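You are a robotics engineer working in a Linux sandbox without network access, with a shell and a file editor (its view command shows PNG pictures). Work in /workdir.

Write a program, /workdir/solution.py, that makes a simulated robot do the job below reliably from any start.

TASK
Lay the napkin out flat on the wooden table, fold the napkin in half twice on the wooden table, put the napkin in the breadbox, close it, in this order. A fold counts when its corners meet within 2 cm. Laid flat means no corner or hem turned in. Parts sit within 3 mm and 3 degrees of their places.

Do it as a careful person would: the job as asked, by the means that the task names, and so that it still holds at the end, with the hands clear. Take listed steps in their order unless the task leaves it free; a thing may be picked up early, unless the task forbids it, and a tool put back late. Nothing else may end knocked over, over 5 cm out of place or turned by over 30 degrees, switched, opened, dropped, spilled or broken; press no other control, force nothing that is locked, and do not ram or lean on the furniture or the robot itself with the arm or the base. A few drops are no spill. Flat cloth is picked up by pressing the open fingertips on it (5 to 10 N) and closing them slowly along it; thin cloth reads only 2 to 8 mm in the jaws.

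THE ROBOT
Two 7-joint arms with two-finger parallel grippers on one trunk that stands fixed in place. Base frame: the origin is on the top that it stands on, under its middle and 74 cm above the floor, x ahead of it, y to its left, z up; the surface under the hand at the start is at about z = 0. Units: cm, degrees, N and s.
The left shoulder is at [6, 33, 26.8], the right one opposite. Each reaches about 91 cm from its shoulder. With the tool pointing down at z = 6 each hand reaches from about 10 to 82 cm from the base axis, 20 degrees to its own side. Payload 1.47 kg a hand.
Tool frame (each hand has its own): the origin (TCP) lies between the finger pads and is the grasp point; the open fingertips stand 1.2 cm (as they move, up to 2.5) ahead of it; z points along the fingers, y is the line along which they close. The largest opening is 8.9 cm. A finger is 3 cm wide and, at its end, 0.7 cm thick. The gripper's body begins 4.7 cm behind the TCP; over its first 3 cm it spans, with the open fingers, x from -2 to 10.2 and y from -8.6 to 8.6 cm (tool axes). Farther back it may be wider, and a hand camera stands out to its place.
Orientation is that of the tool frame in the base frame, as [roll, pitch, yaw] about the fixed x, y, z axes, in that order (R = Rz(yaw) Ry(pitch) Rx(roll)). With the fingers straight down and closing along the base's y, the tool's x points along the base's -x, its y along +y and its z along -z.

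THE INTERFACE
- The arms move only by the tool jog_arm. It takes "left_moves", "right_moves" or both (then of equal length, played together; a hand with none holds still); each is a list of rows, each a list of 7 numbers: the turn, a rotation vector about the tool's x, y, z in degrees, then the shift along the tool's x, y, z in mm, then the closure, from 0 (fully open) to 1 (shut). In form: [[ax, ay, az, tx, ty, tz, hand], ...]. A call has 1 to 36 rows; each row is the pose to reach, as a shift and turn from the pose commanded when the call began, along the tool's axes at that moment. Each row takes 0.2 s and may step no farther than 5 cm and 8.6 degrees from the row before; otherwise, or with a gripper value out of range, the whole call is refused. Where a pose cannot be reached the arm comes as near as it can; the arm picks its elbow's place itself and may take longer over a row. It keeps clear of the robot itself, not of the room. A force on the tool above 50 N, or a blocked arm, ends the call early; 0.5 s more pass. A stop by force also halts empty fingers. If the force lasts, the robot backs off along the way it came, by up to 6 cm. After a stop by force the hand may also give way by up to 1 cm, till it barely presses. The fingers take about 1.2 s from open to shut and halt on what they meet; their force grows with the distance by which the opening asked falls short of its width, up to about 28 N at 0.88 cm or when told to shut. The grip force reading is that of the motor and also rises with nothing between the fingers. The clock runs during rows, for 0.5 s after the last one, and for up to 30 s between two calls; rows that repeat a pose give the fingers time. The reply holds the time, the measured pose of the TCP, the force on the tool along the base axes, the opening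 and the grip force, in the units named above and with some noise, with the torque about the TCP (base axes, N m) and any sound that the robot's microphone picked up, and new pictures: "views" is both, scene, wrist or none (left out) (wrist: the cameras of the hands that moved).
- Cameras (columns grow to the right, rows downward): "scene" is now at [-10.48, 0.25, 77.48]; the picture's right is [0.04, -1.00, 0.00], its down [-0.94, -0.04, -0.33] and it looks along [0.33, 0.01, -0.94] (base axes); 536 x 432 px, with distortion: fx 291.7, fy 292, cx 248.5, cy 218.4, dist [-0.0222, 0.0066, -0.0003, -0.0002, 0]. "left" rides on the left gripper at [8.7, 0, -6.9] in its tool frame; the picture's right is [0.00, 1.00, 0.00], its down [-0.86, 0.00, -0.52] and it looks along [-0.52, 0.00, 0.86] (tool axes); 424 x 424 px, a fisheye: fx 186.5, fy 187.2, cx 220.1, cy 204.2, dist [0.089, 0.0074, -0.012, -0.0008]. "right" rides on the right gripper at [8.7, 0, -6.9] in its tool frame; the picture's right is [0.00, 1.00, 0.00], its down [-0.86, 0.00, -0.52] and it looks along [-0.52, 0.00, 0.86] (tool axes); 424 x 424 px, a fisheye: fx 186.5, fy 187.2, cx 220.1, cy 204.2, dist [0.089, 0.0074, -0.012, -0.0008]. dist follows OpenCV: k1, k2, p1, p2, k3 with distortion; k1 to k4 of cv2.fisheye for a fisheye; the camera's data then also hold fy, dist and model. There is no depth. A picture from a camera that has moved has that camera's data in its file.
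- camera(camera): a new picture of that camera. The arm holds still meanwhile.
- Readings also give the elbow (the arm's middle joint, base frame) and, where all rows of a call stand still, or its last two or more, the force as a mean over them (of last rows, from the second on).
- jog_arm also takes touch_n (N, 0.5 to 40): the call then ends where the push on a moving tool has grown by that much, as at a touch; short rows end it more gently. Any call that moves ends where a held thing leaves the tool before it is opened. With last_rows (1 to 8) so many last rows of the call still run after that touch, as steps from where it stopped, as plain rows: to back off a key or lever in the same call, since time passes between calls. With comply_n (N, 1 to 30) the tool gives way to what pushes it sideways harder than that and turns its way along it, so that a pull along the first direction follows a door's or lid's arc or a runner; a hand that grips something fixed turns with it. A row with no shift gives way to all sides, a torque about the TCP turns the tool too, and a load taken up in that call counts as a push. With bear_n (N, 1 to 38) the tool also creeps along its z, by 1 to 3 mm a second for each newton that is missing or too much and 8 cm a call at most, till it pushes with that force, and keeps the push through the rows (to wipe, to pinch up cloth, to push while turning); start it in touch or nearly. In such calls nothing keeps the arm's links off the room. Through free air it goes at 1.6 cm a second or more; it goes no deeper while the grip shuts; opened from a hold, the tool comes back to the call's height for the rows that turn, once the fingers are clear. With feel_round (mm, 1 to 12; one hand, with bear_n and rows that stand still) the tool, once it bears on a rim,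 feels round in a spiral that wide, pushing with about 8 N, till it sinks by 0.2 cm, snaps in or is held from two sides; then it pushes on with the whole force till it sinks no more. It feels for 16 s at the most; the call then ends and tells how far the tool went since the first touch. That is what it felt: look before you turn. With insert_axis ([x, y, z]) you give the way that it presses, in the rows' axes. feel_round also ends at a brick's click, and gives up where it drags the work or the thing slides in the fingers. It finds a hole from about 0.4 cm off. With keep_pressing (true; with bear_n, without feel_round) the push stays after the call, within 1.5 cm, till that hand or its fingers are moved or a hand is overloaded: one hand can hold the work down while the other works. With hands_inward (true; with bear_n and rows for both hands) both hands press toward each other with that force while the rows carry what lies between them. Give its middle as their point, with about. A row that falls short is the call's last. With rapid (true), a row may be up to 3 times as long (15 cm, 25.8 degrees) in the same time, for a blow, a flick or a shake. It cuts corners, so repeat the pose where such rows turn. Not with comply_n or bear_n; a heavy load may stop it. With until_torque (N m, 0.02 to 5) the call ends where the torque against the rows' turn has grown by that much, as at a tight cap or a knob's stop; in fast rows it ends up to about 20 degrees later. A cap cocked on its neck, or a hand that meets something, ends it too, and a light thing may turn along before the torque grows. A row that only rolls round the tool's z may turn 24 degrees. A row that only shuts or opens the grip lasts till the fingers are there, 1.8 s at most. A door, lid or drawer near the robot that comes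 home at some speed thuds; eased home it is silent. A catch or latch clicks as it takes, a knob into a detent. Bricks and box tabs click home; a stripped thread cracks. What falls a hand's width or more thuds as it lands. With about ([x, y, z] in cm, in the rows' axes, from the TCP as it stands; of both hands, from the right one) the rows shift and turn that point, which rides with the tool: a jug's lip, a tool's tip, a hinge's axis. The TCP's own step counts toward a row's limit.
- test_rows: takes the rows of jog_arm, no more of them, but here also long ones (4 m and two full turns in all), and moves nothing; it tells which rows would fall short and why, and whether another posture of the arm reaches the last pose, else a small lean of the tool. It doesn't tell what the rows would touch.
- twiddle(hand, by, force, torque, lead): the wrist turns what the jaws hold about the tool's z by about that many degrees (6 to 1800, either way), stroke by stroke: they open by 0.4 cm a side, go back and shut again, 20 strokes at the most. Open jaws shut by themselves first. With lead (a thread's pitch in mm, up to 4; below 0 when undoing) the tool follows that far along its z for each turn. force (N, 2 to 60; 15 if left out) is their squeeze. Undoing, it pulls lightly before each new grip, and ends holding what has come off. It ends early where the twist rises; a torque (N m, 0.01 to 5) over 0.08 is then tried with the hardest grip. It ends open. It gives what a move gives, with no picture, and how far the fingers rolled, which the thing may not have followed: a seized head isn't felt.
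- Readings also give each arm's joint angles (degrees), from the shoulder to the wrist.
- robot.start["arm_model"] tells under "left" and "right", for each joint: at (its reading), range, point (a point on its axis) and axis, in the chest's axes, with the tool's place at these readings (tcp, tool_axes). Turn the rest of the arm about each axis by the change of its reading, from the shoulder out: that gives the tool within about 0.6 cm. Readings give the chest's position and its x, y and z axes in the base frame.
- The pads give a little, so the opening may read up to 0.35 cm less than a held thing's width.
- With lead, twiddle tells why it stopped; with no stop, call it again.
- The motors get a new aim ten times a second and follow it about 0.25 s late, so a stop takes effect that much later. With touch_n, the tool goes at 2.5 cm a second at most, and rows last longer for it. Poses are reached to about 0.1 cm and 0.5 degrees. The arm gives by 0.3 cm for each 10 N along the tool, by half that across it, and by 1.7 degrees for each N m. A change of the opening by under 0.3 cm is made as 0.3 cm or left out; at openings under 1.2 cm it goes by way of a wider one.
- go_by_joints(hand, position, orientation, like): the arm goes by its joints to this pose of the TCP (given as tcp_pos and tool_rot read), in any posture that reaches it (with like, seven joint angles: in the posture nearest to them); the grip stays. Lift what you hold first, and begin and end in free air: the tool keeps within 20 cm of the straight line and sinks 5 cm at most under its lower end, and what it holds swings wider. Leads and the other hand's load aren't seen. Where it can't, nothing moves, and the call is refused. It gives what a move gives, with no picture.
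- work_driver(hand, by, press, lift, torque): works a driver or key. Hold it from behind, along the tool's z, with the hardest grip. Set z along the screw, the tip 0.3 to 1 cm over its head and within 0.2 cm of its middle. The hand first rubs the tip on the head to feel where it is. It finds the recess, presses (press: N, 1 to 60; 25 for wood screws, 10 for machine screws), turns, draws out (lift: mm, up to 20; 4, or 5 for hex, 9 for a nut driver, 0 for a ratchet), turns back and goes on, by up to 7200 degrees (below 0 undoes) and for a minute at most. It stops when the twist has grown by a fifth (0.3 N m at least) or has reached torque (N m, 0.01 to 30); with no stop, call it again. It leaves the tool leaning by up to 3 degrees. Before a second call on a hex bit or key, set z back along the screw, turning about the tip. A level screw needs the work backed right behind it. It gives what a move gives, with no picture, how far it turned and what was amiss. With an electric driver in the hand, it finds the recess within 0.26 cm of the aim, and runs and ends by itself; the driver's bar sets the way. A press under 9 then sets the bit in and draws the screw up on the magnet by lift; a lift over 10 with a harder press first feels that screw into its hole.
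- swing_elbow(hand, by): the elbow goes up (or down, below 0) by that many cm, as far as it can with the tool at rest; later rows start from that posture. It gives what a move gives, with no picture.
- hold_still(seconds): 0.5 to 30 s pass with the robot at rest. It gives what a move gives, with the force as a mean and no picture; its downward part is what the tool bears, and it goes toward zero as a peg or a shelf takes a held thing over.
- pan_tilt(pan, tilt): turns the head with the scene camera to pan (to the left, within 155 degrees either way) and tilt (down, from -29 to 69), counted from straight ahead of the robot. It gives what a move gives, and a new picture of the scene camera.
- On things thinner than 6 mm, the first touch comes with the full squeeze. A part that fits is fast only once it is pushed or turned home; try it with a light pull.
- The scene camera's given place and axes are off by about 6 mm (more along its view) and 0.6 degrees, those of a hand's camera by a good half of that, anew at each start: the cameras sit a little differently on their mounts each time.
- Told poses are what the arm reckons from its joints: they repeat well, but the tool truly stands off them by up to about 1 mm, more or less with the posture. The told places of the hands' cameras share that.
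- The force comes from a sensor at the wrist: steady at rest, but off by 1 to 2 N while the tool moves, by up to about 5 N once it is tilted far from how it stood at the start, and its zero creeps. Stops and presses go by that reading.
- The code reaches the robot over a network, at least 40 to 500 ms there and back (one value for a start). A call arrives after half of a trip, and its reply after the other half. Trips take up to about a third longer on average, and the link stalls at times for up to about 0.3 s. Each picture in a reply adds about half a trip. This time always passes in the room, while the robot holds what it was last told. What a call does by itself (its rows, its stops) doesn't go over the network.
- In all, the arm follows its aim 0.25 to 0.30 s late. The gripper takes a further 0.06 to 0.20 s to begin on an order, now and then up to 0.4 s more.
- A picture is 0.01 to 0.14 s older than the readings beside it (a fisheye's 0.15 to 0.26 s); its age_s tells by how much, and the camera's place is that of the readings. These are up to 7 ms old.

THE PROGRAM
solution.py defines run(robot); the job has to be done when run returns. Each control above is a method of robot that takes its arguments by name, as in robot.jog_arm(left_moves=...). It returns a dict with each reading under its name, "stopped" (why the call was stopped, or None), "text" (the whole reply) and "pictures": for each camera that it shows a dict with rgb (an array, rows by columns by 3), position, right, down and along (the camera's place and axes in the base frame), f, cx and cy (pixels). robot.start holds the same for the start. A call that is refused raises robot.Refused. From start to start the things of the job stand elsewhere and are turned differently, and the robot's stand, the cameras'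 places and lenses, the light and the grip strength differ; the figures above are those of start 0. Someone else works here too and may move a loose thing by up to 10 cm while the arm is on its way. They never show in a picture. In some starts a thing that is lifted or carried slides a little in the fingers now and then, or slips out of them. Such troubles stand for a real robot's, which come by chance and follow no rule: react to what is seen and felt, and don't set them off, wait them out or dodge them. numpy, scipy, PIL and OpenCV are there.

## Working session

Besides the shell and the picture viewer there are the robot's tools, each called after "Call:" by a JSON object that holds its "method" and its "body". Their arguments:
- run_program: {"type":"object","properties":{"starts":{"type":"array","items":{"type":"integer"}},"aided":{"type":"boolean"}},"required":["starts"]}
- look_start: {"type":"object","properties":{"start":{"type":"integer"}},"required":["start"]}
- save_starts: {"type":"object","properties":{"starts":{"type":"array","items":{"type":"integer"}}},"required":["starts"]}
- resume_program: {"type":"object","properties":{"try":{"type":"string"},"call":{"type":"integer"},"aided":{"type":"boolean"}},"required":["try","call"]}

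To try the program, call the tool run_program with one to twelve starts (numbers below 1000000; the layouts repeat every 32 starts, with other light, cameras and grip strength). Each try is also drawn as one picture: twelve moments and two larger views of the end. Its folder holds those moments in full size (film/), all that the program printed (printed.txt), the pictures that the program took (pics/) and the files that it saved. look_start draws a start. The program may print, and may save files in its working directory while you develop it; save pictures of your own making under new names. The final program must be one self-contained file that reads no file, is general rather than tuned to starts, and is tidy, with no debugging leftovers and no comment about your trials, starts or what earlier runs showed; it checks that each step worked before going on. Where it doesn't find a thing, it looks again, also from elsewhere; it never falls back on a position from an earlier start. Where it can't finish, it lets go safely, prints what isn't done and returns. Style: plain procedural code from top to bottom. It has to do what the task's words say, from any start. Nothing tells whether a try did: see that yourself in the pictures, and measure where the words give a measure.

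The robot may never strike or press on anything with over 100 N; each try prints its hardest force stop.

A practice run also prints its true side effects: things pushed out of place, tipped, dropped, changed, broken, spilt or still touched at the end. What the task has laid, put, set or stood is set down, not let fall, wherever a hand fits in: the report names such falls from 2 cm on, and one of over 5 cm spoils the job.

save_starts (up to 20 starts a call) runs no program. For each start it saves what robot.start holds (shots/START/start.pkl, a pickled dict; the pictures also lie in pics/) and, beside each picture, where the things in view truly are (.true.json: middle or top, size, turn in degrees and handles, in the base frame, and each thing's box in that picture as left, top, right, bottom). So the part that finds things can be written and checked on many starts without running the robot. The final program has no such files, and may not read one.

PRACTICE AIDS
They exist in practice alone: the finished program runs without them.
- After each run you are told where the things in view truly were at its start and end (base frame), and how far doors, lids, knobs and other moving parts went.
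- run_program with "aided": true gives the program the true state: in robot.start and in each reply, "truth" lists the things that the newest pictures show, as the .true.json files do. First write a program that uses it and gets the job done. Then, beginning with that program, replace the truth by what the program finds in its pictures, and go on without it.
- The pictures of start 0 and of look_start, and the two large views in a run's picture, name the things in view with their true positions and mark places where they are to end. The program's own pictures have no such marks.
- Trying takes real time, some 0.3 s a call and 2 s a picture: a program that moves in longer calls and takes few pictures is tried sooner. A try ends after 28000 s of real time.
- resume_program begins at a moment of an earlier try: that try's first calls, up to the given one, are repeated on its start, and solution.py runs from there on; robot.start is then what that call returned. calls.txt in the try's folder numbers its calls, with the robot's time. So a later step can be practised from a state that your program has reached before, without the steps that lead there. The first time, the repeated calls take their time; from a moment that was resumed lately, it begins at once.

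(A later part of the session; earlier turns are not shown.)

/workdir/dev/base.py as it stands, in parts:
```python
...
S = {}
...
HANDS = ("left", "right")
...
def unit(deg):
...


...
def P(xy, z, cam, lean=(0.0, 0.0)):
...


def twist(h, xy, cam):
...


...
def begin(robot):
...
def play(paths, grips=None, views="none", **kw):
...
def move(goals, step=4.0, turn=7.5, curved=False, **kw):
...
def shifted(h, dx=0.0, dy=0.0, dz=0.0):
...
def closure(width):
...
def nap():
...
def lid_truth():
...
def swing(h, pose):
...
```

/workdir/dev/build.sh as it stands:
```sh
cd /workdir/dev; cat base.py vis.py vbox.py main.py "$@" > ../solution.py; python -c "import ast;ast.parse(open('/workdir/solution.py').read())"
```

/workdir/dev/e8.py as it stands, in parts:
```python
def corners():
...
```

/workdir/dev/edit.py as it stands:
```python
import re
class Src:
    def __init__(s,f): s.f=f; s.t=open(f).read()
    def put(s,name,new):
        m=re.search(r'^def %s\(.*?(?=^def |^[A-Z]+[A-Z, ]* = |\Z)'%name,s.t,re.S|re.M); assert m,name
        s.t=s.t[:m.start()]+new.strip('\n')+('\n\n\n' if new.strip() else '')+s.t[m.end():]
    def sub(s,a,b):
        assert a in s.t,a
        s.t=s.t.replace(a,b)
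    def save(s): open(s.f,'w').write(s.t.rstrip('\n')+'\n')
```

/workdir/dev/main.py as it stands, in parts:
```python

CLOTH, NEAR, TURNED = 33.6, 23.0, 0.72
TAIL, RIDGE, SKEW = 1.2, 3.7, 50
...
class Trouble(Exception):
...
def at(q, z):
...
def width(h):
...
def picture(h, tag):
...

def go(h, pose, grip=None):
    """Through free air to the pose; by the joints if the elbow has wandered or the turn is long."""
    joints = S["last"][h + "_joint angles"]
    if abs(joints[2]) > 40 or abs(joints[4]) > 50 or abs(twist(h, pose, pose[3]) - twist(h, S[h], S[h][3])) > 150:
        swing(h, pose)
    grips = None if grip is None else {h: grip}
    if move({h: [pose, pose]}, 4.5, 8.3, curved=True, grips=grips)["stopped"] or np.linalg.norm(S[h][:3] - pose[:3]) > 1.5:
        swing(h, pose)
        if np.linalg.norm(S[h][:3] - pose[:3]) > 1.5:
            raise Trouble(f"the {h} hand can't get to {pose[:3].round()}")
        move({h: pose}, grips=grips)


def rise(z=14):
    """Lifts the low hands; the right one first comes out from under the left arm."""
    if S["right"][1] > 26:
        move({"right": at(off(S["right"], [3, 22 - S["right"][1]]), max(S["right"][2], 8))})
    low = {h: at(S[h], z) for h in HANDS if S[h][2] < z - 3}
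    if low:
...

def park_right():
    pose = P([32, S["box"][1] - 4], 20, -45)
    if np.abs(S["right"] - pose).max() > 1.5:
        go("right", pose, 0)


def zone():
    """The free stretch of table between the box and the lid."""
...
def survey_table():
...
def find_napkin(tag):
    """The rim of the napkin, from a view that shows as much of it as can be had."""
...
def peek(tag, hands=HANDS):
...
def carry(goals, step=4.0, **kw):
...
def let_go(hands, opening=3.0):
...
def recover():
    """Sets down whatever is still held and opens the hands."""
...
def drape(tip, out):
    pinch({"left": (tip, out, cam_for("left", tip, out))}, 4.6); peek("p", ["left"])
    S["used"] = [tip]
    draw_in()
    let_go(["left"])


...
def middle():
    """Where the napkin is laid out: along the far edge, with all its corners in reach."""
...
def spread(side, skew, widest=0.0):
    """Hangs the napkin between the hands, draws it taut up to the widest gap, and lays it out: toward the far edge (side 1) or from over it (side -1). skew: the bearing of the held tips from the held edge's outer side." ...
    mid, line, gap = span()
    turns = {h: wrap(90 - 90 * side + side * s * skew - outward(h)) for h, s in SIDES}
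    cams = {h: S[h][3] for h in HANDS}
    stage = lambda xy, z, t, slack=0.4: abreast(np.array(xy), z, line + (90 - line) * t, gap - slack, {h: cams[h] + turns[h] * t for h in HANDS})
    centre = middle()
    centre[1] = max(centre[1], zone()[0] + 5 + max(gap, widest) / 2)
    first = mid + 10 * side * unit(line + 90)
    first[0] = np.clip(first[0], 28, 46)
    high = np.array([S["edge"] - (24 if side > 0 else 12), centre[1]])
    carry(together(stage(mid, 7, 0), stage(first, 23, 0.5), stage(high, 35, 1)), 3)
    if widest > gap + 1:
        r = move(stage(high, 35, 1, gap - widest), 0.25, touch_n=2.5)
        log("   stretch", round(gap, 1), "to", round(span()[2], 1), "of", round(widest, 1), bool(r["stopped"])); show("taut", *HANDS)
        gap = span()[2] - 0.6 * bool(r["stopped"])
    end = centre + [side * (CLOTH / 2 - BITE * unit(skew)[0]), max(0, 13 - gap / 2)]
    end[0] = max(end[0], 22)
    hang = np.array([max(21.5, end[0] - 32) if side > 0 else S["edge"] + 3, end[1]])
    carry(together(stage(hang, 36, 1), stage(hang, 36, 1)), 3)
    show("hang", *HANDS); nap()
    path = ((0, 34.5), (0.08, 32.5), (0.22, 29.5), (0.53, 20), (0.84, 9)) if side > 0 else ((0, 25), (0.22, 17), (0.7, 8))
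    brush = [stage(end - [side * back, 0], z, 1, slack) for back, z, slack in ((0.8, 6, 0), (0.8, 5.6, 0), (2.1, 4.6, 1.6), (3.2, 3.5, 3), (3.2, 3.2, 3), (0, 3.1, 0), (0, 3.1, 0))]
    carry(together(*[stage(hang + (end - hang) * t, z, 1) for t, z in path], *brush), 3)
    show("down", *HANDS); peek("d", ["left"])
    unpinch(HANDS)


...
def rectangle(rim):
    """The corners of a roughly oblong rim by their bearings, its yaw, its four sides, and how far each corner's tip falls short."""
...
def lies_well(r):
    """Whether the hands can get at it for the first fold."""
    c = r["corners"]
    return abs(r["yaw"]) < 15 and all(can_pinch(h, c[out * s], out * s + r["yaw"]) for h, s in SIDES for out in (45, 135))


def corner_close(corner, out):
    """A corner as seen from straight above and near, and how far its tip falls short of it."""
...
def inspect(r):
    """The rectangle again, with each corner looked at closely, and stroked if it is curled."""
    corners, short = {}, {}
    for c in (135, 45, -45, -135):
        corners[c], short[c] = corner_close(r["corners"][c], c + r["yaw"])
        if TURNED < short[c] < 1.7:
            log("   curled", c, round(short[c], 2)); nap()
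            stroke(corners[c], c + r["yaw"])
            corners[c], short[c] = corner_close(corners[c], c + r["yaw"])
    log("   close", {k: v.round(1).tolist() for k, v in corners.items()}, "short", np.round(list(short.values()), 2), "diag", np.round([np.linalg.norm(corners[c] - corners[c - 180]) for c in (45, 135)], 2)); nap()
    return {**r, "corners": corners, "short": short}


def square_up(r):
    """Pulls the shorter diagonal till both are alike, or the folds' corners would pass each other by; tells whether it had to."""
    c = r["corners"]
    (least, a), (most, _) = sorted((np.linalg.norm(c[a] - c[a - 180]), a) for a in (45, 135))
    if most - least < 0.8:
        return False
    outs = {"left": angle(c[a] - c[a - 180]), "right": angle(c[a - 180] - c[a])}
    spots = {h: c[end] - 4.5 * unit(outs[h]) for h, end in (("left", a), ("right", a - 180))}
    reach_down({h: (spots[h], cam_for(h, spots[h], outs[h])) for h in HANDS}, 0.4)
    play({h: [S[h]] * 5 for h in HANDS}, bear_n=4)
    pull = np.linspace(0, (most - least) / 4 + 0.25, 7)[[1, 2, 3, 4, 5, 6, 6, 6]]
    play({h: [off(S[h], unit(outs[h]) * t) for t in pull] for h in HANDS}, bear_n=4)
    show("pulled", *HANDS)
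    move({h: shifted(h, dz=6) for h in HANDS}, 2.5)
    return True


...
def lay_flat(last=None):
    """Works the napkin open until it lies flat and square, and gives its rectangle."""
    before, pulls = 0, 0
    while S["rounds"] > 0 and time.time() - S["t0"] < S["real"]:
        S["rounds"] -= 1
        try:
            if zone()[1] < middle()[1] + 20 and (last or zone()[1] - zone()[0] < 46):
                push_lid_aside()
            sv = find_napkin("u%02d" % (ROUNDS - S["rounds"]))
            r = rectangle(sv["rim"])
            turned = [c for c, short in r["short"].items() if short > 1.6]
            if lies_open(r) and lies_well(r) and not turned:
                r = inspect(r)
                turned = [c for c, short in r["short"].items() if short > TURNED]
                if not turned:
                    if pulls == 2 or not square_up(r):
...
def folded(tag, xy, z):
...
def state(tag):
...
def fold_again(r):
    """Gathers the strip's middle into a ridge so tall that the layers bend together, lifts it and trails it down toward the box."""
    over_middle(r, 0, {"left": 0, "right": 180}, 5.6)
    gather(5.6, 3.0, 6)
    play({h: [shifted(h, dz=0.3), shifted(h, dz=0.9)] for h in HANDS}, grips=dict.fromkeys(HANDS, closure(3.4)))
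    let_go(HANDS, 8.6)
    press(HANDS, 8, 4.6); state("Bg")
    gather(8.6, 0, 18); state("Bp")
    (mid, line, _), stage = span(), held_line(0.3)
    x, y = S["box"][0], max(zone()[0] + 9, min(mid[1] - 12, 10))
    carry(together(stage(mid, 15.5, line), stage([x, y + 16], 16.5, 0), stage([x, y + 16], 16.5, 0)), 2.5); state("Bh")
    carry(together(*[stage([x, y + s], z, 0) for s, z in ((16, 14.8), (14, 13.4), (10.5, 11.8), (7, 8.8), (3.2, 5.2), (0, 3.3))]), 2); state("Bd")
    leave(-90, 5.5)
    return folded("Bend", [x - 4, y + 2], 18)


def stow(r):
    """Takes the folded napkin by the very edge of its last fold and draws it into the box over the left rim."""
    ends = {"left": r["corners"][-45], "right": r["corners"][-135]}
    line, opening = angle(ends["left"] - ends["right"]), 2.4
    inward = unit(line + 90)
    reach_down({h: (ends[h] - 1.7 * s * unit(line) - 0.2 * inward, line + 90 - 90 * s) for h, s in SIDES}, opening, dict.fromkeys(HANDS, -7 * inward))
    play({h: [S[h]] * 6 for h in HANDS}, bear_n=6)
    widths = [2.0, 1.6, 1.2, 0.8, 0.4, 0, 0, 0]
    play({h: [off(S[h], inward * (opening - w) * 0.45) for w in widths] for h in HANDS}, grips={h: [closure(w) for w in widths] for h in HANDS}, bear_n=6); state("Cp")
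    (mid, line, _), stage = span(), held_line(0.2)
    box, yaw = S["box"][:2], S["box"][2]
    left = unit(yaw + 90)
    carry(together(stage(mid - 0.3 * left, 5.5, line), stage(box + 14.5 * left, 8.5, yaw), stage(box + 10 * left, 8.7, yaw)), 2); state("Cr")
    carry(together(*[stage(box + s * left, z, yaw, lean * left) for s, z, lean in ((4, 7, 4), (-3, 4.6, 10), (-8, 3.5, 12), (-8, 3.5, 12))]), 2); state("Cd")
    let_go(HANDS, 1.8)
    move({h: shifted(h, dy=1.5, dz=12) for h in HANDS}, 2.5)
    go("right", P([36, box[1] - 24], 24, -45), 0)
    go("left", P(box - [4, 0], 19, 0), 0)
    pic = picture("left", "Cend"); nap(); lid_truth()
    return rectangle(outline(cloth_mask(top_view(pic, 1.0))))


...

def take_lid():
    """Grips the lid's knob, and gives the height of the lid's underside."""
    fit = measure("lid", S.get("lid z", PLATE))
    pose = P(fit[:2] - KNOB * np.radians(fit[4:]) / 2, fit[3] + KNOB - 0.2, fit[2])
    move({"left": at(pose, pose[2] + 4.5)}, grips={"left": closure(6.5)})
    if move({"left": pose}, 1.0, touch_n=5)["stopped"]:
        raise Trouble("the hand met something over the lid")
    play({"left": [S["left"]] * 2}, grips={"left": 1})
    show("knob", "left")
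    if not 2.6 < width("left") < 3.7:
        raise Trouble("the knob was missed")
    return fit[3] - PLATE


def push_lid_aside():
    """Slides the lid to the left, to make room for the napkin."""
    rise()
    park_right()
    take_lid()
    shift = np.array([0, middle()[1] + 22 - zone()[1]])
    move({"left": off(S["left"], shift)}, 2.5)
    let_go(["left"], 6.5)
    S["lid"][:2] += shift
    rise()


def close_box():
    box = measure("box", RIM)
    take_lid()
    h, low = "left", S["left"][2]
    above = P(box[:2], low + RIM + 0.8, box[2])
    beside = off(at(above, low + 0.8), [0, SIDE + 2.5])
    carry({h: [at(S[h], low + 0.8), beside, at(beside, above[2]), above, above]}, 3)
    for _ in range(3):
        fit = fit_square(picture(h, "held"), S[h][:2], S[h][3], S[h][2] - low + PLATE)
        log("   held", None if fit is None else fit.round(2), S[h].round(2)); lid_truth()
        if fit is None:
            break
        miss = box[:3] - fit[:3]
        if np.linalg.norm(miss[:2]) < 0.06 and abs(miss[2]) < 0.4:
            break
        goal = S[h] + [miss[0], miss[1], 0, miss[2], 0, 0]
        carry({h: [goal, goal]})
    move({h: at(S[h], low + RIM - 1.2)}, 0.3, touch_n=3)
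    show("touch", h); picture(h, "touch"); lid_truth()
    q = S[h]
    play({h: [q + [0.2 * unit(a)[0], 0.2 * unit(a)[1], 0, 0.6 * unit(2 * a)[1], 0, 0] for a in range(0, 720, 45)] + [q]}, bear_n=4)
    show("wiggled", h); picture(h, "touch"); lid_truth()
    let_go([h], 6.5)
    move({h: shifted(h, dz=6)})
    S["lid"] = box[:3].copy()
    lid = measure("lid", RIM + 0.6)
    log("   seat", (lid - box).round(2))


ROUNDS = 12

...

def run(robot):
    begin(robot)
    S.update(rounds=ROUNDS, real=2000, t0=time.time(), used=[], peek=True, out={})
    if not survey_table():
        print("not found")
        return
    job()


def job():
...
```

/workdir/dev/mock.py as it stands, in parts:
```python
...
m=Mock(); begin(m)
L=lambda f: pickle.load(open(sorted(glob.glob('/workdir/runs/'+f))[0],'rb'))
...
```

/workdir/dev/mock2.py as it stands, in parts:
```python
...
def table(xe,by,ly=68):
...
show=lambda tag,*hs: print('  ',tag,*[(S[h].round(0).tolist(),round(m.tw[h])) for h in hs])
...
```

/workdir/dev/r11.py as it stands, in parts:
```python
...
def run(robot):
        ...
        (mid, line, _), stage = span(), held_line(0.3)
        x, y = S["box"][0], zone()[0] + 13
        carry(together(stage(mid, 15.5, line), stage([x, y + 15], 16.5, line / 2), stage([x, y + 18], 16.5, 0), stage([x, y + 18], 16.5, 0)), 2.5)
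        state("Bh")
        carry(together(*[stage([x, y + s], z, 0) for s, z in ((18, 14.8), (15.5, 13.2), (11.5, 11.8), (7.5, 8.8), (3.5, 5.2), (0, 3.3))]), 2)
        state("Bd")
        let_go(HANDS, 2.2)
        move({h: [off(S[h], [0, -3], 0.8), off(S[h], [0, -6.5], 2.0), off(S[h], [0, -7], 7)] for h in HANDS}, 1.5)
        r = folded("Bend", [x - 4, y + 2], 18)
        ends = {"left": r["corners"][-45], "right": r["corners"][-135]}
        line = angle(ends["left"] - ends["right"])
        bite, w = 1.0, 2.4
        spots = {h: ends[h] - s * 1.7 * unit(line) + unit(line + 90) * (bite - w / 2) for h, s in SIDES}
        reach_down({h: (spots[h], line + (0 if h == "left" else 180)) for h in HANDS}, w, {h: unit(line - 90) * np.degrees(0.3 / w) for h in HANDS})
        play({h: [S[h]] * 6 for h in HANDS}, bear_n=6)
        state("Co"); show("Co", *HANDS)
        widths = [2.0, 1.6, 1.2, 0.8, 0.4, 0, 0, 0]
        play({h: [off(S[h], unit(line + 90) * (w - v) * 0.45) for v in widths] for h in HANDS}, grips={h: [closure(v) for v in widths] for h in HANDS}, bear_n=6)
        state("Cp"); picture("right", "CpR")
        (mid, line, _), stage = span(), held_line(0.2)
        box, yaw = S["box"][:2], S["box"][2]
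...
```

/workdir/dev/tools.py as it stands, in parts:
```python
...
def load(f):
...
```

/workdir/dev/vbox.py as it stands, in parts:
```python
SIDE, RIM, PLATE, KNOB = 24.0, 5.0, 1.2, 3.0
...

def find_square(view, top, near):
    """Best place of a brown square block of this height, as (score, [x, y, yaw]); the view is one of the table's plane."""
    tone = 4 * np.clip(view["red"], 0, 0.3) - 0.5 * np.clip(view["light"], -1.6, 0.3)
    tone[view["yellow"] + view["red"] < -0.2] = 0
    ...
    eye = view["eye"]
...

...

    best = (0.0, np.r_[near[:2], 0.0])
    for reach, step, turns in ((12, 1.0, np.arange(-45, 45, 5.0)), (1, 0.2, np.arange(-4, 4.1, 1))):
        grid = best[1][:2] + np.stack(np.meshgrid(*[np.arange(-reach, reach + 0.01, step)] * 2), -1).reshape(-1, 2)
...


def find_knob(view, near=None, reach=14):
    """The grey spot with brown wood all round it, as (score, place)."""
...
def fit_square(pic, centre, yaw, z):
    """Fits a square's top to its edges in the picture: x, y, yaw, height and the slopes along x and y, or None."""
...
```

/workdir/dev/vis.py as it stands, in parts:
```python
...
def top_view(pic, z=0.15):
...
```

View /tmp/a.png

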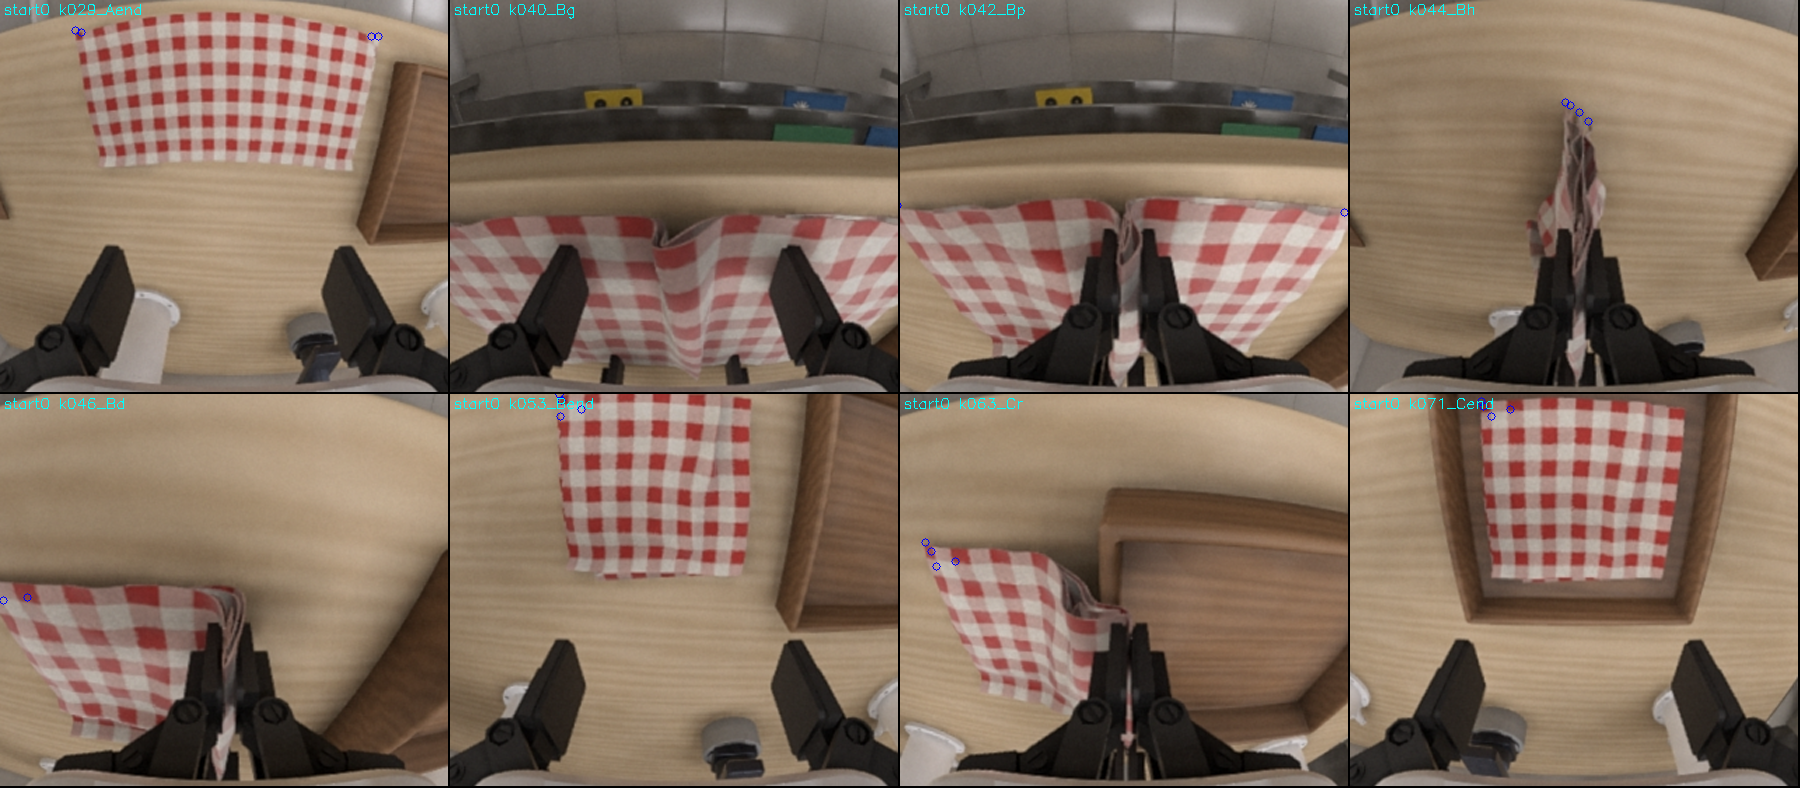

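```bash
cd /workdir/dev; cat > /tmp/ed3.py <<'EOF'
from edit import Src
s=Src('vbox.py')
s.sub('def find_square(view, top, near):','def find_square(view, top, near, within=12):')
s.sub('((12, 1.0, np.arange','((within, 1.0, np.arange')
s.save()
s=Src('main.py')
s.sub('''CLOTH, NEAR, TURNED = 33.6, 23.0, 0.72''','''CLOTH, NEAR, TURNED = 33.6, 23.0, 0.95''')
s.sub("if TURNED < short[c] < 1.7:","if 0.78 < short[c] < 1.7:")
s.put('go','''
def go(h, pose, grip=None):
    """Through free air to the pose; by the joints if the elbow has wandered or the turn is long."""
    if h == "left" and pose[1] < S["right"][1] + 24 and S["right"][1] > -44:
        rise()
        go("right", P([29, -50], 22, -45), 0)
    joints = S["last"][h + "_joint angles"]
    if abs(joints[2]) > 40 or abs(joints[4]) > 50 or abs(twist(h, pose, pose[3]) - twist(h, S[h], S[h][3])) > 150:
        swing(h, pose)
    grips = None if grip is None else {h: grip}
    if move({h: [pose, pose]}, 4.5, 8.3, curved=True, grips=grips)["stopped"]:
        raise Trouble(f"the {h} hand was stopped on its way")
    if np.linalg.norm(S[h][:3] - pose[:3]) > 1.5:
        swing(h, pose)
        if np.linalg.norm(S[h][:3] - pose[:3]) > 1.5:
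            raise Trouble(f"the {h} hand can't get to {pose[:3].round()}")
        move({h: pose}, grips=grips)
''')
s.put('park_right','''
def park_right():
    if S["right"][1] > -44 and np.abs(S["right"] - P([32, -24], 20, -45)).max() > 1.5:
        go("right", P([32, -24], 20, -45), 0)
''')
s.sub('''    c = r["corners"]
    (least, a), (most, _)''','''    c = {out: xy - r["short"][out] * unit(out + r["yaw"]) for out, xy in r["corners"].items()}
    (least, a), (most, _)''')
s.sub("if most - least < 0.8:","if most - least < 0.65:")
s.sub("c[end] - 4.5 * unit(outs[h])","c[end] - 4.0 * unit(outs[h])")
s.sub('''"diag", np.round([np.linalg.norm(corners[c] - corners[c - 180]) for c in (45, 135)], 2))''','''"diag", np.round([np.linalg.norm(corners[c] - corners[c - 180]) - short[c] - short[c - 180] for c in (45, 135)], 2))''')
s.sub('''; peek("p", ["left"])''','')
s.sub('''    show("hang", *HANDS); nap()
''','')
s.sub('''; peek("d", ["left"])''','')
s.put('peek','')
s.sub('''    return folded("Bend", [x - 4, y + 2], 18)
''','''    r = folded("Bend", [x - 4, y + 2], 18)
    if S.get("peek"):
        corner_close(r["corners"][45], 45); corner_close(r["corners"][135], 135)
    return r
''')
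s.sub('''    go("right", P([36, box[1] - 24], 24, -45), 0)
    go("left", P(box - [4, 0], 19, 0), 0)
''','''    go("left", P(box - [4, 0], 19, 0), 0)
''')
s.sub('''bear_n=6); state("Cp")
''','''bear_n=6); state("Cp")
    if min(map(width, HANDS)) < 0.1:
        let_go(HANDS, opening)
        raise Trouble("the folded napkin's edge was missed")
''')
s.put('measure','''
def in_box_axes(xy):
    """How far from the box's middle, by the larger of the two ways along its walls."""
    return np.abs((xy - S["box"][:2]) @ unit(S["box"][2] + np.array([0, 90]))).max(-1)


def measure(name):
    """The top of the box or lid as fit_square gives it, seen from straight above."""
    for tries in range(5):
        z = RIM if name == "box" else np.interp(in_box_axes(S["lid"][:2]), [0.5, 1, 11, 13, 23, 24], PLATE + np.array([RIM - 0.6, RIM, RIM, 3, 2.5, 0]))
        spot, high = S[name][:2] - [4, 0], 10 * (tries == 2)
        go("left", P(spot, z + 14 + high, 0), 0)
        pic = picture("left", name)
        seen, knob = find_knob(top_view(pic, z + KNOB), S["lid"], 16 + high) if name == "lid" else (0, None)
        score, place = find_square(top_view(pic, 0), z, *((knob, 3) if seen > 0.3 else (S[name], 12 + high)))
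        fit = fit_square(pic, place[:2], place[2], z) if score > 0.25 else None
        log("   measure", name, round(seen, 2), round(score, 2), place.round(1), None if fit is None else fit.round(2)); lid_truth()
        if score > 0.25:
            S[name] = place if fit is None else fit[:3]
        if fit is not None and not high and np.linalg.norm(fit[:2] - [4, 0] - spot) < 2.5:
            return fit
    raise Trouble(f"the {name} can't be made out")
''')
s.put('take_lid','''
def take_lid():
    """Grips the lid's knob, and gives the height of the hand at which the lid would stand on the table."""
    for _ in range(4):
        fit = measure("lid")
        pose = P(fit[:2] - KNOB * np.radians(fit[4:]) / 2, fit[3] + KNOB - 0.2, fit[2])
        move({"left": at(pose, pose[2] + 4.5)}, grips={"left": closure(6.5)})
        if not move({"left": pose}, 1.0, touch_n=5)["stopped"]:
            play({"left": [S["left"]] * 2}, grips={"left": 1})
            show("knob", "left")
            if 2.6 < width("left") < 3.7:
                return S["left"][2] - (fit[3] - PLATE) * (fit[3] > PLATE + 0.6)
        leave_lid()
    raise Trouble("the lid's knob was missed")


def leave_lid():
    S["lid"][:2] = S["left"][:2]
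    let_go(["left"], 6.5)
    move({"left": shifted("left", dz=6)})
''')
s.put('push_lid_aside','''
def push_lid_aside():
    """Slides the lid to the left, to make room for the napkin."""
    rise()
    park_right()
    take_lid()
    move({"left": shifted("left", dy=middle()[1] + 22 - zone()[1])}, 2.5)
    leave_lid()
''')
s.put('close_box','''
def beside_box(z):
    return P(S["box"][:2] + (SIDE + 2.5) * unit(S["box"][2] + 90), z, S["box"][2])


def set_lid_beside(low):
    """Takes the held lid off the box and stands it on the table next to it."""
    carry({"left": [at(S["left"], low + RIM + 0.8), beside_box(low + RIM + 0.8), beside_box(low + 1.5)]}, 3)
    move({"left": beside_box(low - 0.5)}, 0.4, touch_n=3)


def seat_lid(low):
    """Carries the held lid over the box, lines it up by sight, and works it down into the rim; tells whether it sank in."""
    h, box = "left", S["box"]
    above = P(box[:2], low + RIM + 0.8, box[2])
    carry({h: [at(S[h], low + 0.8), beside_box(low + 0.8), beside_box(above[2]), above, above]}, 3)
    for _ in range(4):
        fit = fit_square(picture(h, "held"), S[h][:2], S[h][3], S[h][2] - low + PLATE)
        log("   held", None if fit is None else fit.round(2), S[h].round(2)); lid_truth()
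        if fit is None:
            break
        miss = box - fit[:3]
        if np.linalg.norm(miss[:2]) < 0.06 and abs(miss[2]) < 0.4:
            break
        goal = S[h] + [miss[0], miss[1], 0, miss[2], 0, 0]
        carry({h: [goal, goal]})
    carry({h: at(S[h], low + RIM - 1.2)}, 0.3, touch_n=3)
    show("touch", h)
    play({h: [S[h] + [*0.2 * unit(a), 0, 0.6 * unit(2 * a)[1], 0, 0] for a in range(0, 720, 45)] + [S[h]]}, bear_n=4)
    show("wiggled", h); log("   sunk", round(S[h][2] - low - RIM, 2))
    return S[h][2] < low + RIM - 0.3


def close_box():
    """Puts the lid on the box; tells whether it is seen to sit in place."""
    for _ in range(7):
        try:
            if in_box_axes(S["lid"][:2]) < SIDE:
                set_lid_beside(take_lid())
                leave_lid()
            box = measure("box")
            low = take_lid()
            sunk = seat_lid(low)
            if not sunk:
                set_lid_beside(low)
            leave_lid()
            if sunk:
                miss = measure("lid") - box
                log("   seat", miss.round(2))
                if np.linalg.norm(miss[:2]) < 0.3 and abs(miss[2]) < 2.5 and miss[3] < 0.92 and np.linalg.norm(miss[4:]) < 1.3:
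                    return True
        except Trouble as e:
            log("   TROUBLE:", e)
            if S["grip"]["left"] > 0.97:
                if width("left") > 2:
                    move({"left": at(S["left"], 3.5)}, 0.5, touch_n=3)
                leave_lid()
    return False
''')
s.put('run','''
def run(robot):
    begin(robot)
    S.update(rounds=ROUNDS, real=1700, t0=time.time(), used=[], peek=True, out={})
    if not survey_table():
        print("not found")
        return
    job()
''')
s.put('job','''
def is_strip(r):
    s = r["sides"]
    return abs(r["yaw"]) < 15 and all(16 < s[i] < 18.3 and 32.5 < s[i + 1] < 35.6 for i in (0, 2)) and r["dent"] < 1.6


def is_packet(r):
    return abs(r["yaw"]) < 15 and 15.5 < r["sides"].min() and r["sides"].max() < 20 and r["dent"] < 2.2


def is_stowed(r):
    return 15 < r["sides"].min() and r["sides"].max() < 21 and in_box_axes(np.array(list(r["corners"].values()))).max() < SIDE / 2 - 0.2


def job():
    steps = ((lambda r: lay_flat(), lambda r: True), (fold_once, is_strip), (fold_again, is_packet), (stow, is_stowed))
    done, r = 0, None
    while done < len(steps) and (done or S["rounds"] > 0 and time.time() - S["t0"] < S["real"]):
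        step, check = steps[done]
        try:
            r = step(r)
            done = done + 1 if check(r) else 0
        except Trouble as e:
            log("   TROUBLE:", e)
            recover()
            r = rectangle(find_napkin("again")["rim"])
            S["rounds"] -= 1
            done = 3 if done == 3 and S["rounds"] > -3 and is_packet(r) and in_box_axes(r["corners"][-45]) > SIDE / 2 + 1.5 else 0
        log("DONE", done)
    if done == len(steps):
        log("CLOSED", close_box())
    rise(18)
''')
s.sub("ROUNDS = 12","ROUNDS = 16")
s.save()
EOF
PYTHONPATH=. python /tmp/ed3.py; sh build.sh; grep -n "peek(" main.py; python mock5.py 2>&1 | grep -v "twist\|^  " | head -8; cat > mock6.py <<'EOF'
exec(open('/workdir/dev/mock2.py').read().split("if __name__")[0])
log=print
import glob
d=L('047_start0/k*_lid.pkl'); m.pic=d['pic']; S.update(edge=54.3,box=np.array([38.3,-14,0.]),lid=np.array([39.3,66.,0]))
rise(); park_right(); print(measure('lid'))
m.pic=L('047_start0/k*_box.pkl')['pic']; print(measure('box'))
m.pic=L('017_start0/k*_held.pkl')['pic']
go('left',P([39,58],4.1,0),1)
print(seat_lid(4.1)); set_lid_beside(4.1); leave_lid()
for f in sorted(glob.glob('/workdir/runs/017_start0/k*_lid.pkl'))[-1:]:
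    m.pic=pickle.load(open(f,'rb'))['pic']; S['lid']=np.array([38.3,-14,0.]); print(measure('lid'))
EOF
python mock6.py 2>&1 | tail -22 | cut -c1-200
```

```text
======= 54.3 -14 [36.5 33. ]
True
{'left': (array([19.4, 15.9]), -140), 'right': (array([53.6, 15.9]), -40)}
{'left': (array([19.4, 50.1]), 130), 'right': (array([19.4, 15.9]), 230)}
True
True
======= 59.3 -9 [41.5 25. ]
True
   measure lid 0.77 0.56 [39.3 67.   1. ] [39.21 67.05 -0.21  1.31 -0.3   0.02]
[39.2080591  67.04780865 -0.20773889  1.31202782 -0.30112759  0.01690648]
   measure box 0 0.6 [ 38.3 -14.   -1. ] [ 38.27 -14.07  -0.22   5.01  -0.42  -0.1 ]
[ 38.26992475 -14.06599454  -0.2204197    5.0090902   -0.42160726  -0.10111323]
   held [ 38.37 -13.98  -0.59   6.9   -0.93  -0.21] [ 38.27 -14.07   9.9   -0.22   0.     0.  ]
   held [ 38.37 -13.97  -0.59   6.9   -0.93  -0.22] [ 38.17 -14.16   9.9    0.15  -0.     0.  ]
   held [ 38.37 -13.98  -0.59   6.9   -0.93  -0.21] [ 38.08 -14.25   9.9    0.52  -0.     0.  ]
   held [ 38.37 -13.98  -0.59   6.9   -0.93  -0.22] [ 37.98 -14.34   9.9    0.9   -0.     0.  ]
   touch ([38.0, -14.0, 8.0, 1.0, -0.0, 0.0], 57)
   wiggled ([38.0, -14.0, 8.0, 1.0, -0.0, 0.0], 57)
   sunk -1.2
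True
   measure lid 0.79 0.55 [ 38.1 -14.2   0. ] [ 38.21 -14.16  -0.09   5.66  -0.42  -0.42]
[ 38.2082788  -14.15751434  -0.09100737   5.66255311  -0.42068613  -0.42426401]
```

```bash
cd /workdir/dev; wc -l base.py vis.py vbox.py main.py ../solution.py; cat base.py
```

```text
   213 base.py
   163 vis.py
   139 vbox.py
   851 main.py
  1366 ../solution.py
  2732 total
import time
import numpy as np
import cv2
from scipy.spatial.transform import Rotation as Rot

S = {}
np.set_printoptions(suppress=True, linewidth=200)


def log(*a):
    with open("log.txt", "a") as f:
        print(*a, file=f)

HANDS = ("left", "right")
BASE = {"left": np.array([6.0, 33.0]), "right": np.array([6.0, -33.0])}


def unit(deg):
    return np.array([np.cos(np.radians(deg)), np.sin(np.radians(deg))])


def angle(v):
    return float(np.degrees(np.arctan2(v[1], v[0])))


def wrap(a, period=360.0):
    return (a + period / 2) % period - period / 2


def rotation(pose):
    """pose = [x, y, z, cam, tx, ty]: cam is the bearing of the hand's camera from the fingers, (tx, ty) the lean of the hand's top in degrees."""
    lean = Rot.from_rotvec([-pose[5], pose[4], 0.0], degrees=True)
    return (lean * Rot.from_euler("z", pose[3], degrees=True)).as_matrix() @ np.diag([1.0, -1.0, -1.0])


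def P(xy, z, cam, lean=(0.0, 0.0)):
    return np.array([xy[0], xy[1], z, cam, lean[0], lean[1]], float)


def twist(h, xy, cam):
    return wrap(cam - angle(np.asarray(xy[:2]) - BASE[h]))


def note(r):
    S["n"] = S.get("n", -1) + 1
    if "time_s" in r:
        S["last"] = r
    for h in HANDS:
        if h + "_tcp_pos" in r:
            p = np.array(r[h + "_tcp_pos"], float)
            R = Rot.from_euler("xyz", r[h + "_tool_rot"], degrees=True).as_matrix()
            up = -R[:, 2]
            lean = up[:2] / (np.linalg.norm(up[:2]) + 1e-9) * np.degrees(np.arccos(np.clip(up[2], -1, 1)))
            cam = angle(Rot.from_rotvec([lean[1], -lean[0], 0.0], degrees=True).apply(R[:, 0]))
            tw = twist(h, p, cam)
            roll = r[h + "_joint angles"][6] * (1 if h == "left" else -1)
            S[h] = P(p, p[2], angle(p[:2] - BASE[h]) + roll + wrap(tw - roll), lean)
    if "truth" in r:
        tr = r["truth"]
        for t in (tr["things"] if isinstance(tr, dict) else tr):
            S.setdefault("truth", {})[t["name"]] = t
    return r


def begin(robot):
    S["robot"] = robot
    note(robot.start)
    S["grip"] = {h: float(np.clip(1 - robot.start[h + "_grip_width"] / 8.9, 0, 1)) if robot.start[h + "_grip_force"] < 10 else 1.0 for h in HANDS}


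def rows_for(h, poses, grips):
    p0, R0 = S[h][:3], rotation(S[h])
    return [[*map(float, Rot.from_matrix(R0.T @ rotation(q)).as_rotvec(degrees=True)), *map(float, R0.T @ (q[:3] - p0) * 10), float(g)] for q, g in zip(poses, grips)]


def play(paths, grips=None, views="none", **kw):
    n = len(next(iter(paths.values())))
    grips = grips or {}
    for i in range(0, n, 36):
        args = {}
        for h, poses in paths.items():
            g = np.broadcast_to(grips.get(h, S["grip"][h]), n)[i:i + 36]
            args[h + "_moves"] = rows_for(h, poses[i:i + 36], g)
            S["grip"][h] = float(g[-1])
        r = note(S["robot"].jog_arm(**args, views=views if i + 36 >= n else "none", **kw))
        if r["stopped"]:
            if "touch_n" not in kw:
                log("   STOPPED:", r["stopped"], *((h, S[h].round(0), r[h + "_elbow"], r[h + "_joint angles"]) for h in paths))
            break
    for h in paths:
        e = np.linalg.norm(S[h][:3] - paths[h][-1][:3])
        if e > 0.6 and not r["stopped"] and "bear_n" not in kw:
            log("   SHORT", h, e, paths[h][-1].round(1), S[h].round(1), [l for l in r["text"].split("\n") if not l.startswith(("left_", "right_", "chest", "head", "time"))])
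    return r


def between(h, a, b, t, curved):
    q = a + (b - a) * t
    if curved:
        u, v = a[:2] - BASE[h], b[:2] - BASE[h]
        q[:2] = BASE[h] + unit(angle(u) * (1 - t) + angle(v) * t) * (np.linalg.norm(u) * (1 - t) + np.linalg.norm(v) * t)
    return q


def off_the_wall(h, q):
    """Leans the hand away from its base where the elbow would else swing back to the wall behind the table."""
    out = q[:2] - BASE[h]
    more = np.arange(0.0, 40.0)
    c, s = unit(-q[4:] @ unit(angle(out)) - more)
    wr, wz = np.linalg.norm(out) - 24.7 * s - 7.6 * c, q[2] + 24.7 * c - 7.6 * s - 26.8
    d = np.clip(np.hypot(wr, wz), 14, 64.5)
    elbow = 29.8 * np.sin(np.arctan2(wr, wz) - np.arccos((29.8**2 + d * d - 35.1**2) / (2 * 29.8 * d)))
    behind = elbow * max(0.1, unit(max(0, abs(angle(out)) - 25))[0])
    return q + np.r_[0, 0, 0, 0, unit(angle(out)) * np.interp(S.get("edge", 60) - 75, np.maximum.accumulate(behind), more)]


def route(goals, step=4.0, turn=7.5, curved=False):
    """Rows through each hand's poses, played together, none longer than step or turning more than turn."""
    goals = {h: (g if isinstance(g, list) else [g]) for h, g in goals.items()}
    paths = {h: [S[h]] for h in goals}
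    for k in range(max(len(g) for g in goals.values())):
        fine = {}
        for h, g in goals.items():
            q = g[min(k, len(g) - 1)].copy()
            q[3] = angle(q[:2] - BASE[h]) + twist(h, q, q[3])
            fine[h] = np.array([paths[h][-1]] + [off_the_wall(h, between(h, paths[h][-1], q, t, curved)) for t in np.arange(1, 21) / 20])
        steps = np.diff(list(fine.values()), axis=1)
        cost = np.maximum(np.linalg.norm(steps[..., :3], axis=2) / step, np.linalg.norm(steps[..., 3:], axis=2) / turn).max(0)
        cost = np.r_[0, np.cumsum(cost + 1e-6)]
        for h in goals:
            paths[h] += [np.array([np.interp(c, cost, col) for col in fine[h].T]) for c in np.linspace(0, cost[-1], int(cost[-1]) + 2)[1:]]
    return {h: p[1:] for h, p in paths.items()}


def move(goals, step=4.0, turn=7.5, curved=False, **kw):
    return play(route(goals, step, turn, curved), **kw)


def shifted(h, dx=0.0, dy=0.0, dz=0.0):
    return S[h] + [dx, dy, dz, 0, 0, 0]


def closure(width):
    return float(np.clip(1 - width / 8.9, 0, 1))


def show(tag, *hands):
    r = S["last"]
    log(f"[{tag}] call={S['n']} t={r.get('time_s')} real={time.time() - S.setdefault('t0', time.time()):.0f}")
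    for h in hands:
        log("    ", h, S[h].round(1), *(f"{k}={r.get(h + '_' + k)}" for k in ("force", "moment", "grip_width", "elbow")))


def nap():
    t = S.get("truth", {}).get("napkin")
    if t:
        k = np.array(t["own_corners"])
        d = np.linalg.norm(k[:, None] - k, axis=2)[np.triu_indices(4, 1)]
        log("     napkin", t["own_corners"], t["lies_open"], t["top_z"], "apart", np.sort(d).round(1))
    return t


def lid_truth():
    for name in ("breadbox", "breadbox lid"):
        t = S.get("truth", {}).get(name)
        if t:
            log("     true", name, t.get("centre"), t.get("yaw"), t.get("tilt"), t.get("foot_top_z"))


def snap(cam, tag="pic"):
    pic = note(S["robot"].camera(camera=cam))["pictures"][cam]
    keep(pic, tag)
    return pic


def keep(pic, tag):
    import pickle
    pickle.dump({"pic": pic, "truth": S.get("truth"), "hands": {h: S[h] for h in HANDS}, "S": {k: S[k] for k in ("mount", "box", "lid", "edge") if k in S}}, open(f"k{S['n']:03d}_{tag}.pkl", "wb"))


def air(h, xy, z, cam):
    """A pose that leans toward the arm's base as far as its reach needs."""
    out = np.asarray(xy[:2], float) - BASE[h]
    r = np.linalg.norm(out)
    for t in range(0, 85):
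        c, s = unit(t)
        if np.hypot(r - 24.7 * s - 7.6 * c, z + 24.7 * c - 7.6 * s - 26.8) < 61:
            break
    return P(xy, z, cam, -out / r * t)


def posture(h, pose):
    """Joint angles near the pose with the elbow straight up."""
    out = pose[:2] - BASE[h]
    r = np.linalg.norm(out)
    t = -pose[4:] @ out / r
    c, s = unit(t)
    wr, wz = r - 24.7 * s - 7.6 * c, pose[2] + 24.7 * c - 7.6 * s - 26.8
    d = np.clip(np.hypot(wr, wz), 14, 64.5)
    j4 = 202.9 - np.degrees(np.arccos((29.8**2 + 35.1**2 - d * d) / (2 * 29.8 * 35.1)))
    j2 = np.degrees(np.arctan2(wr, wz) - np.arccos((29.8**2 + d * d - 35.1**2) / (2 * 29.8 * d))) - 10.2
    side = -1 if h == "left" else 1
    return [float(a) for a in (side * angle(out), j2, 0, j4, 0, 180 - j4 - j2 + t, -side * twist(h, pose, pose[3]))]


def swing(h, pose):
    try:
        r = note(S["robot"].go_by_joints(hand=h, position=[float(a) for a in pose[:3]], orientation=[float(a) for a in Rot.from_matrix(rotation(pose)).as_euler("xyz", degrees=True)], like=posture(h, pose)))
        if r["stopped"]:
            log("   swing stopped", r["stopped"])
    except S["robot"].Refused as e:
        log("   swing refused", h, pose.round(1), e)
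        move({h: pose})
```

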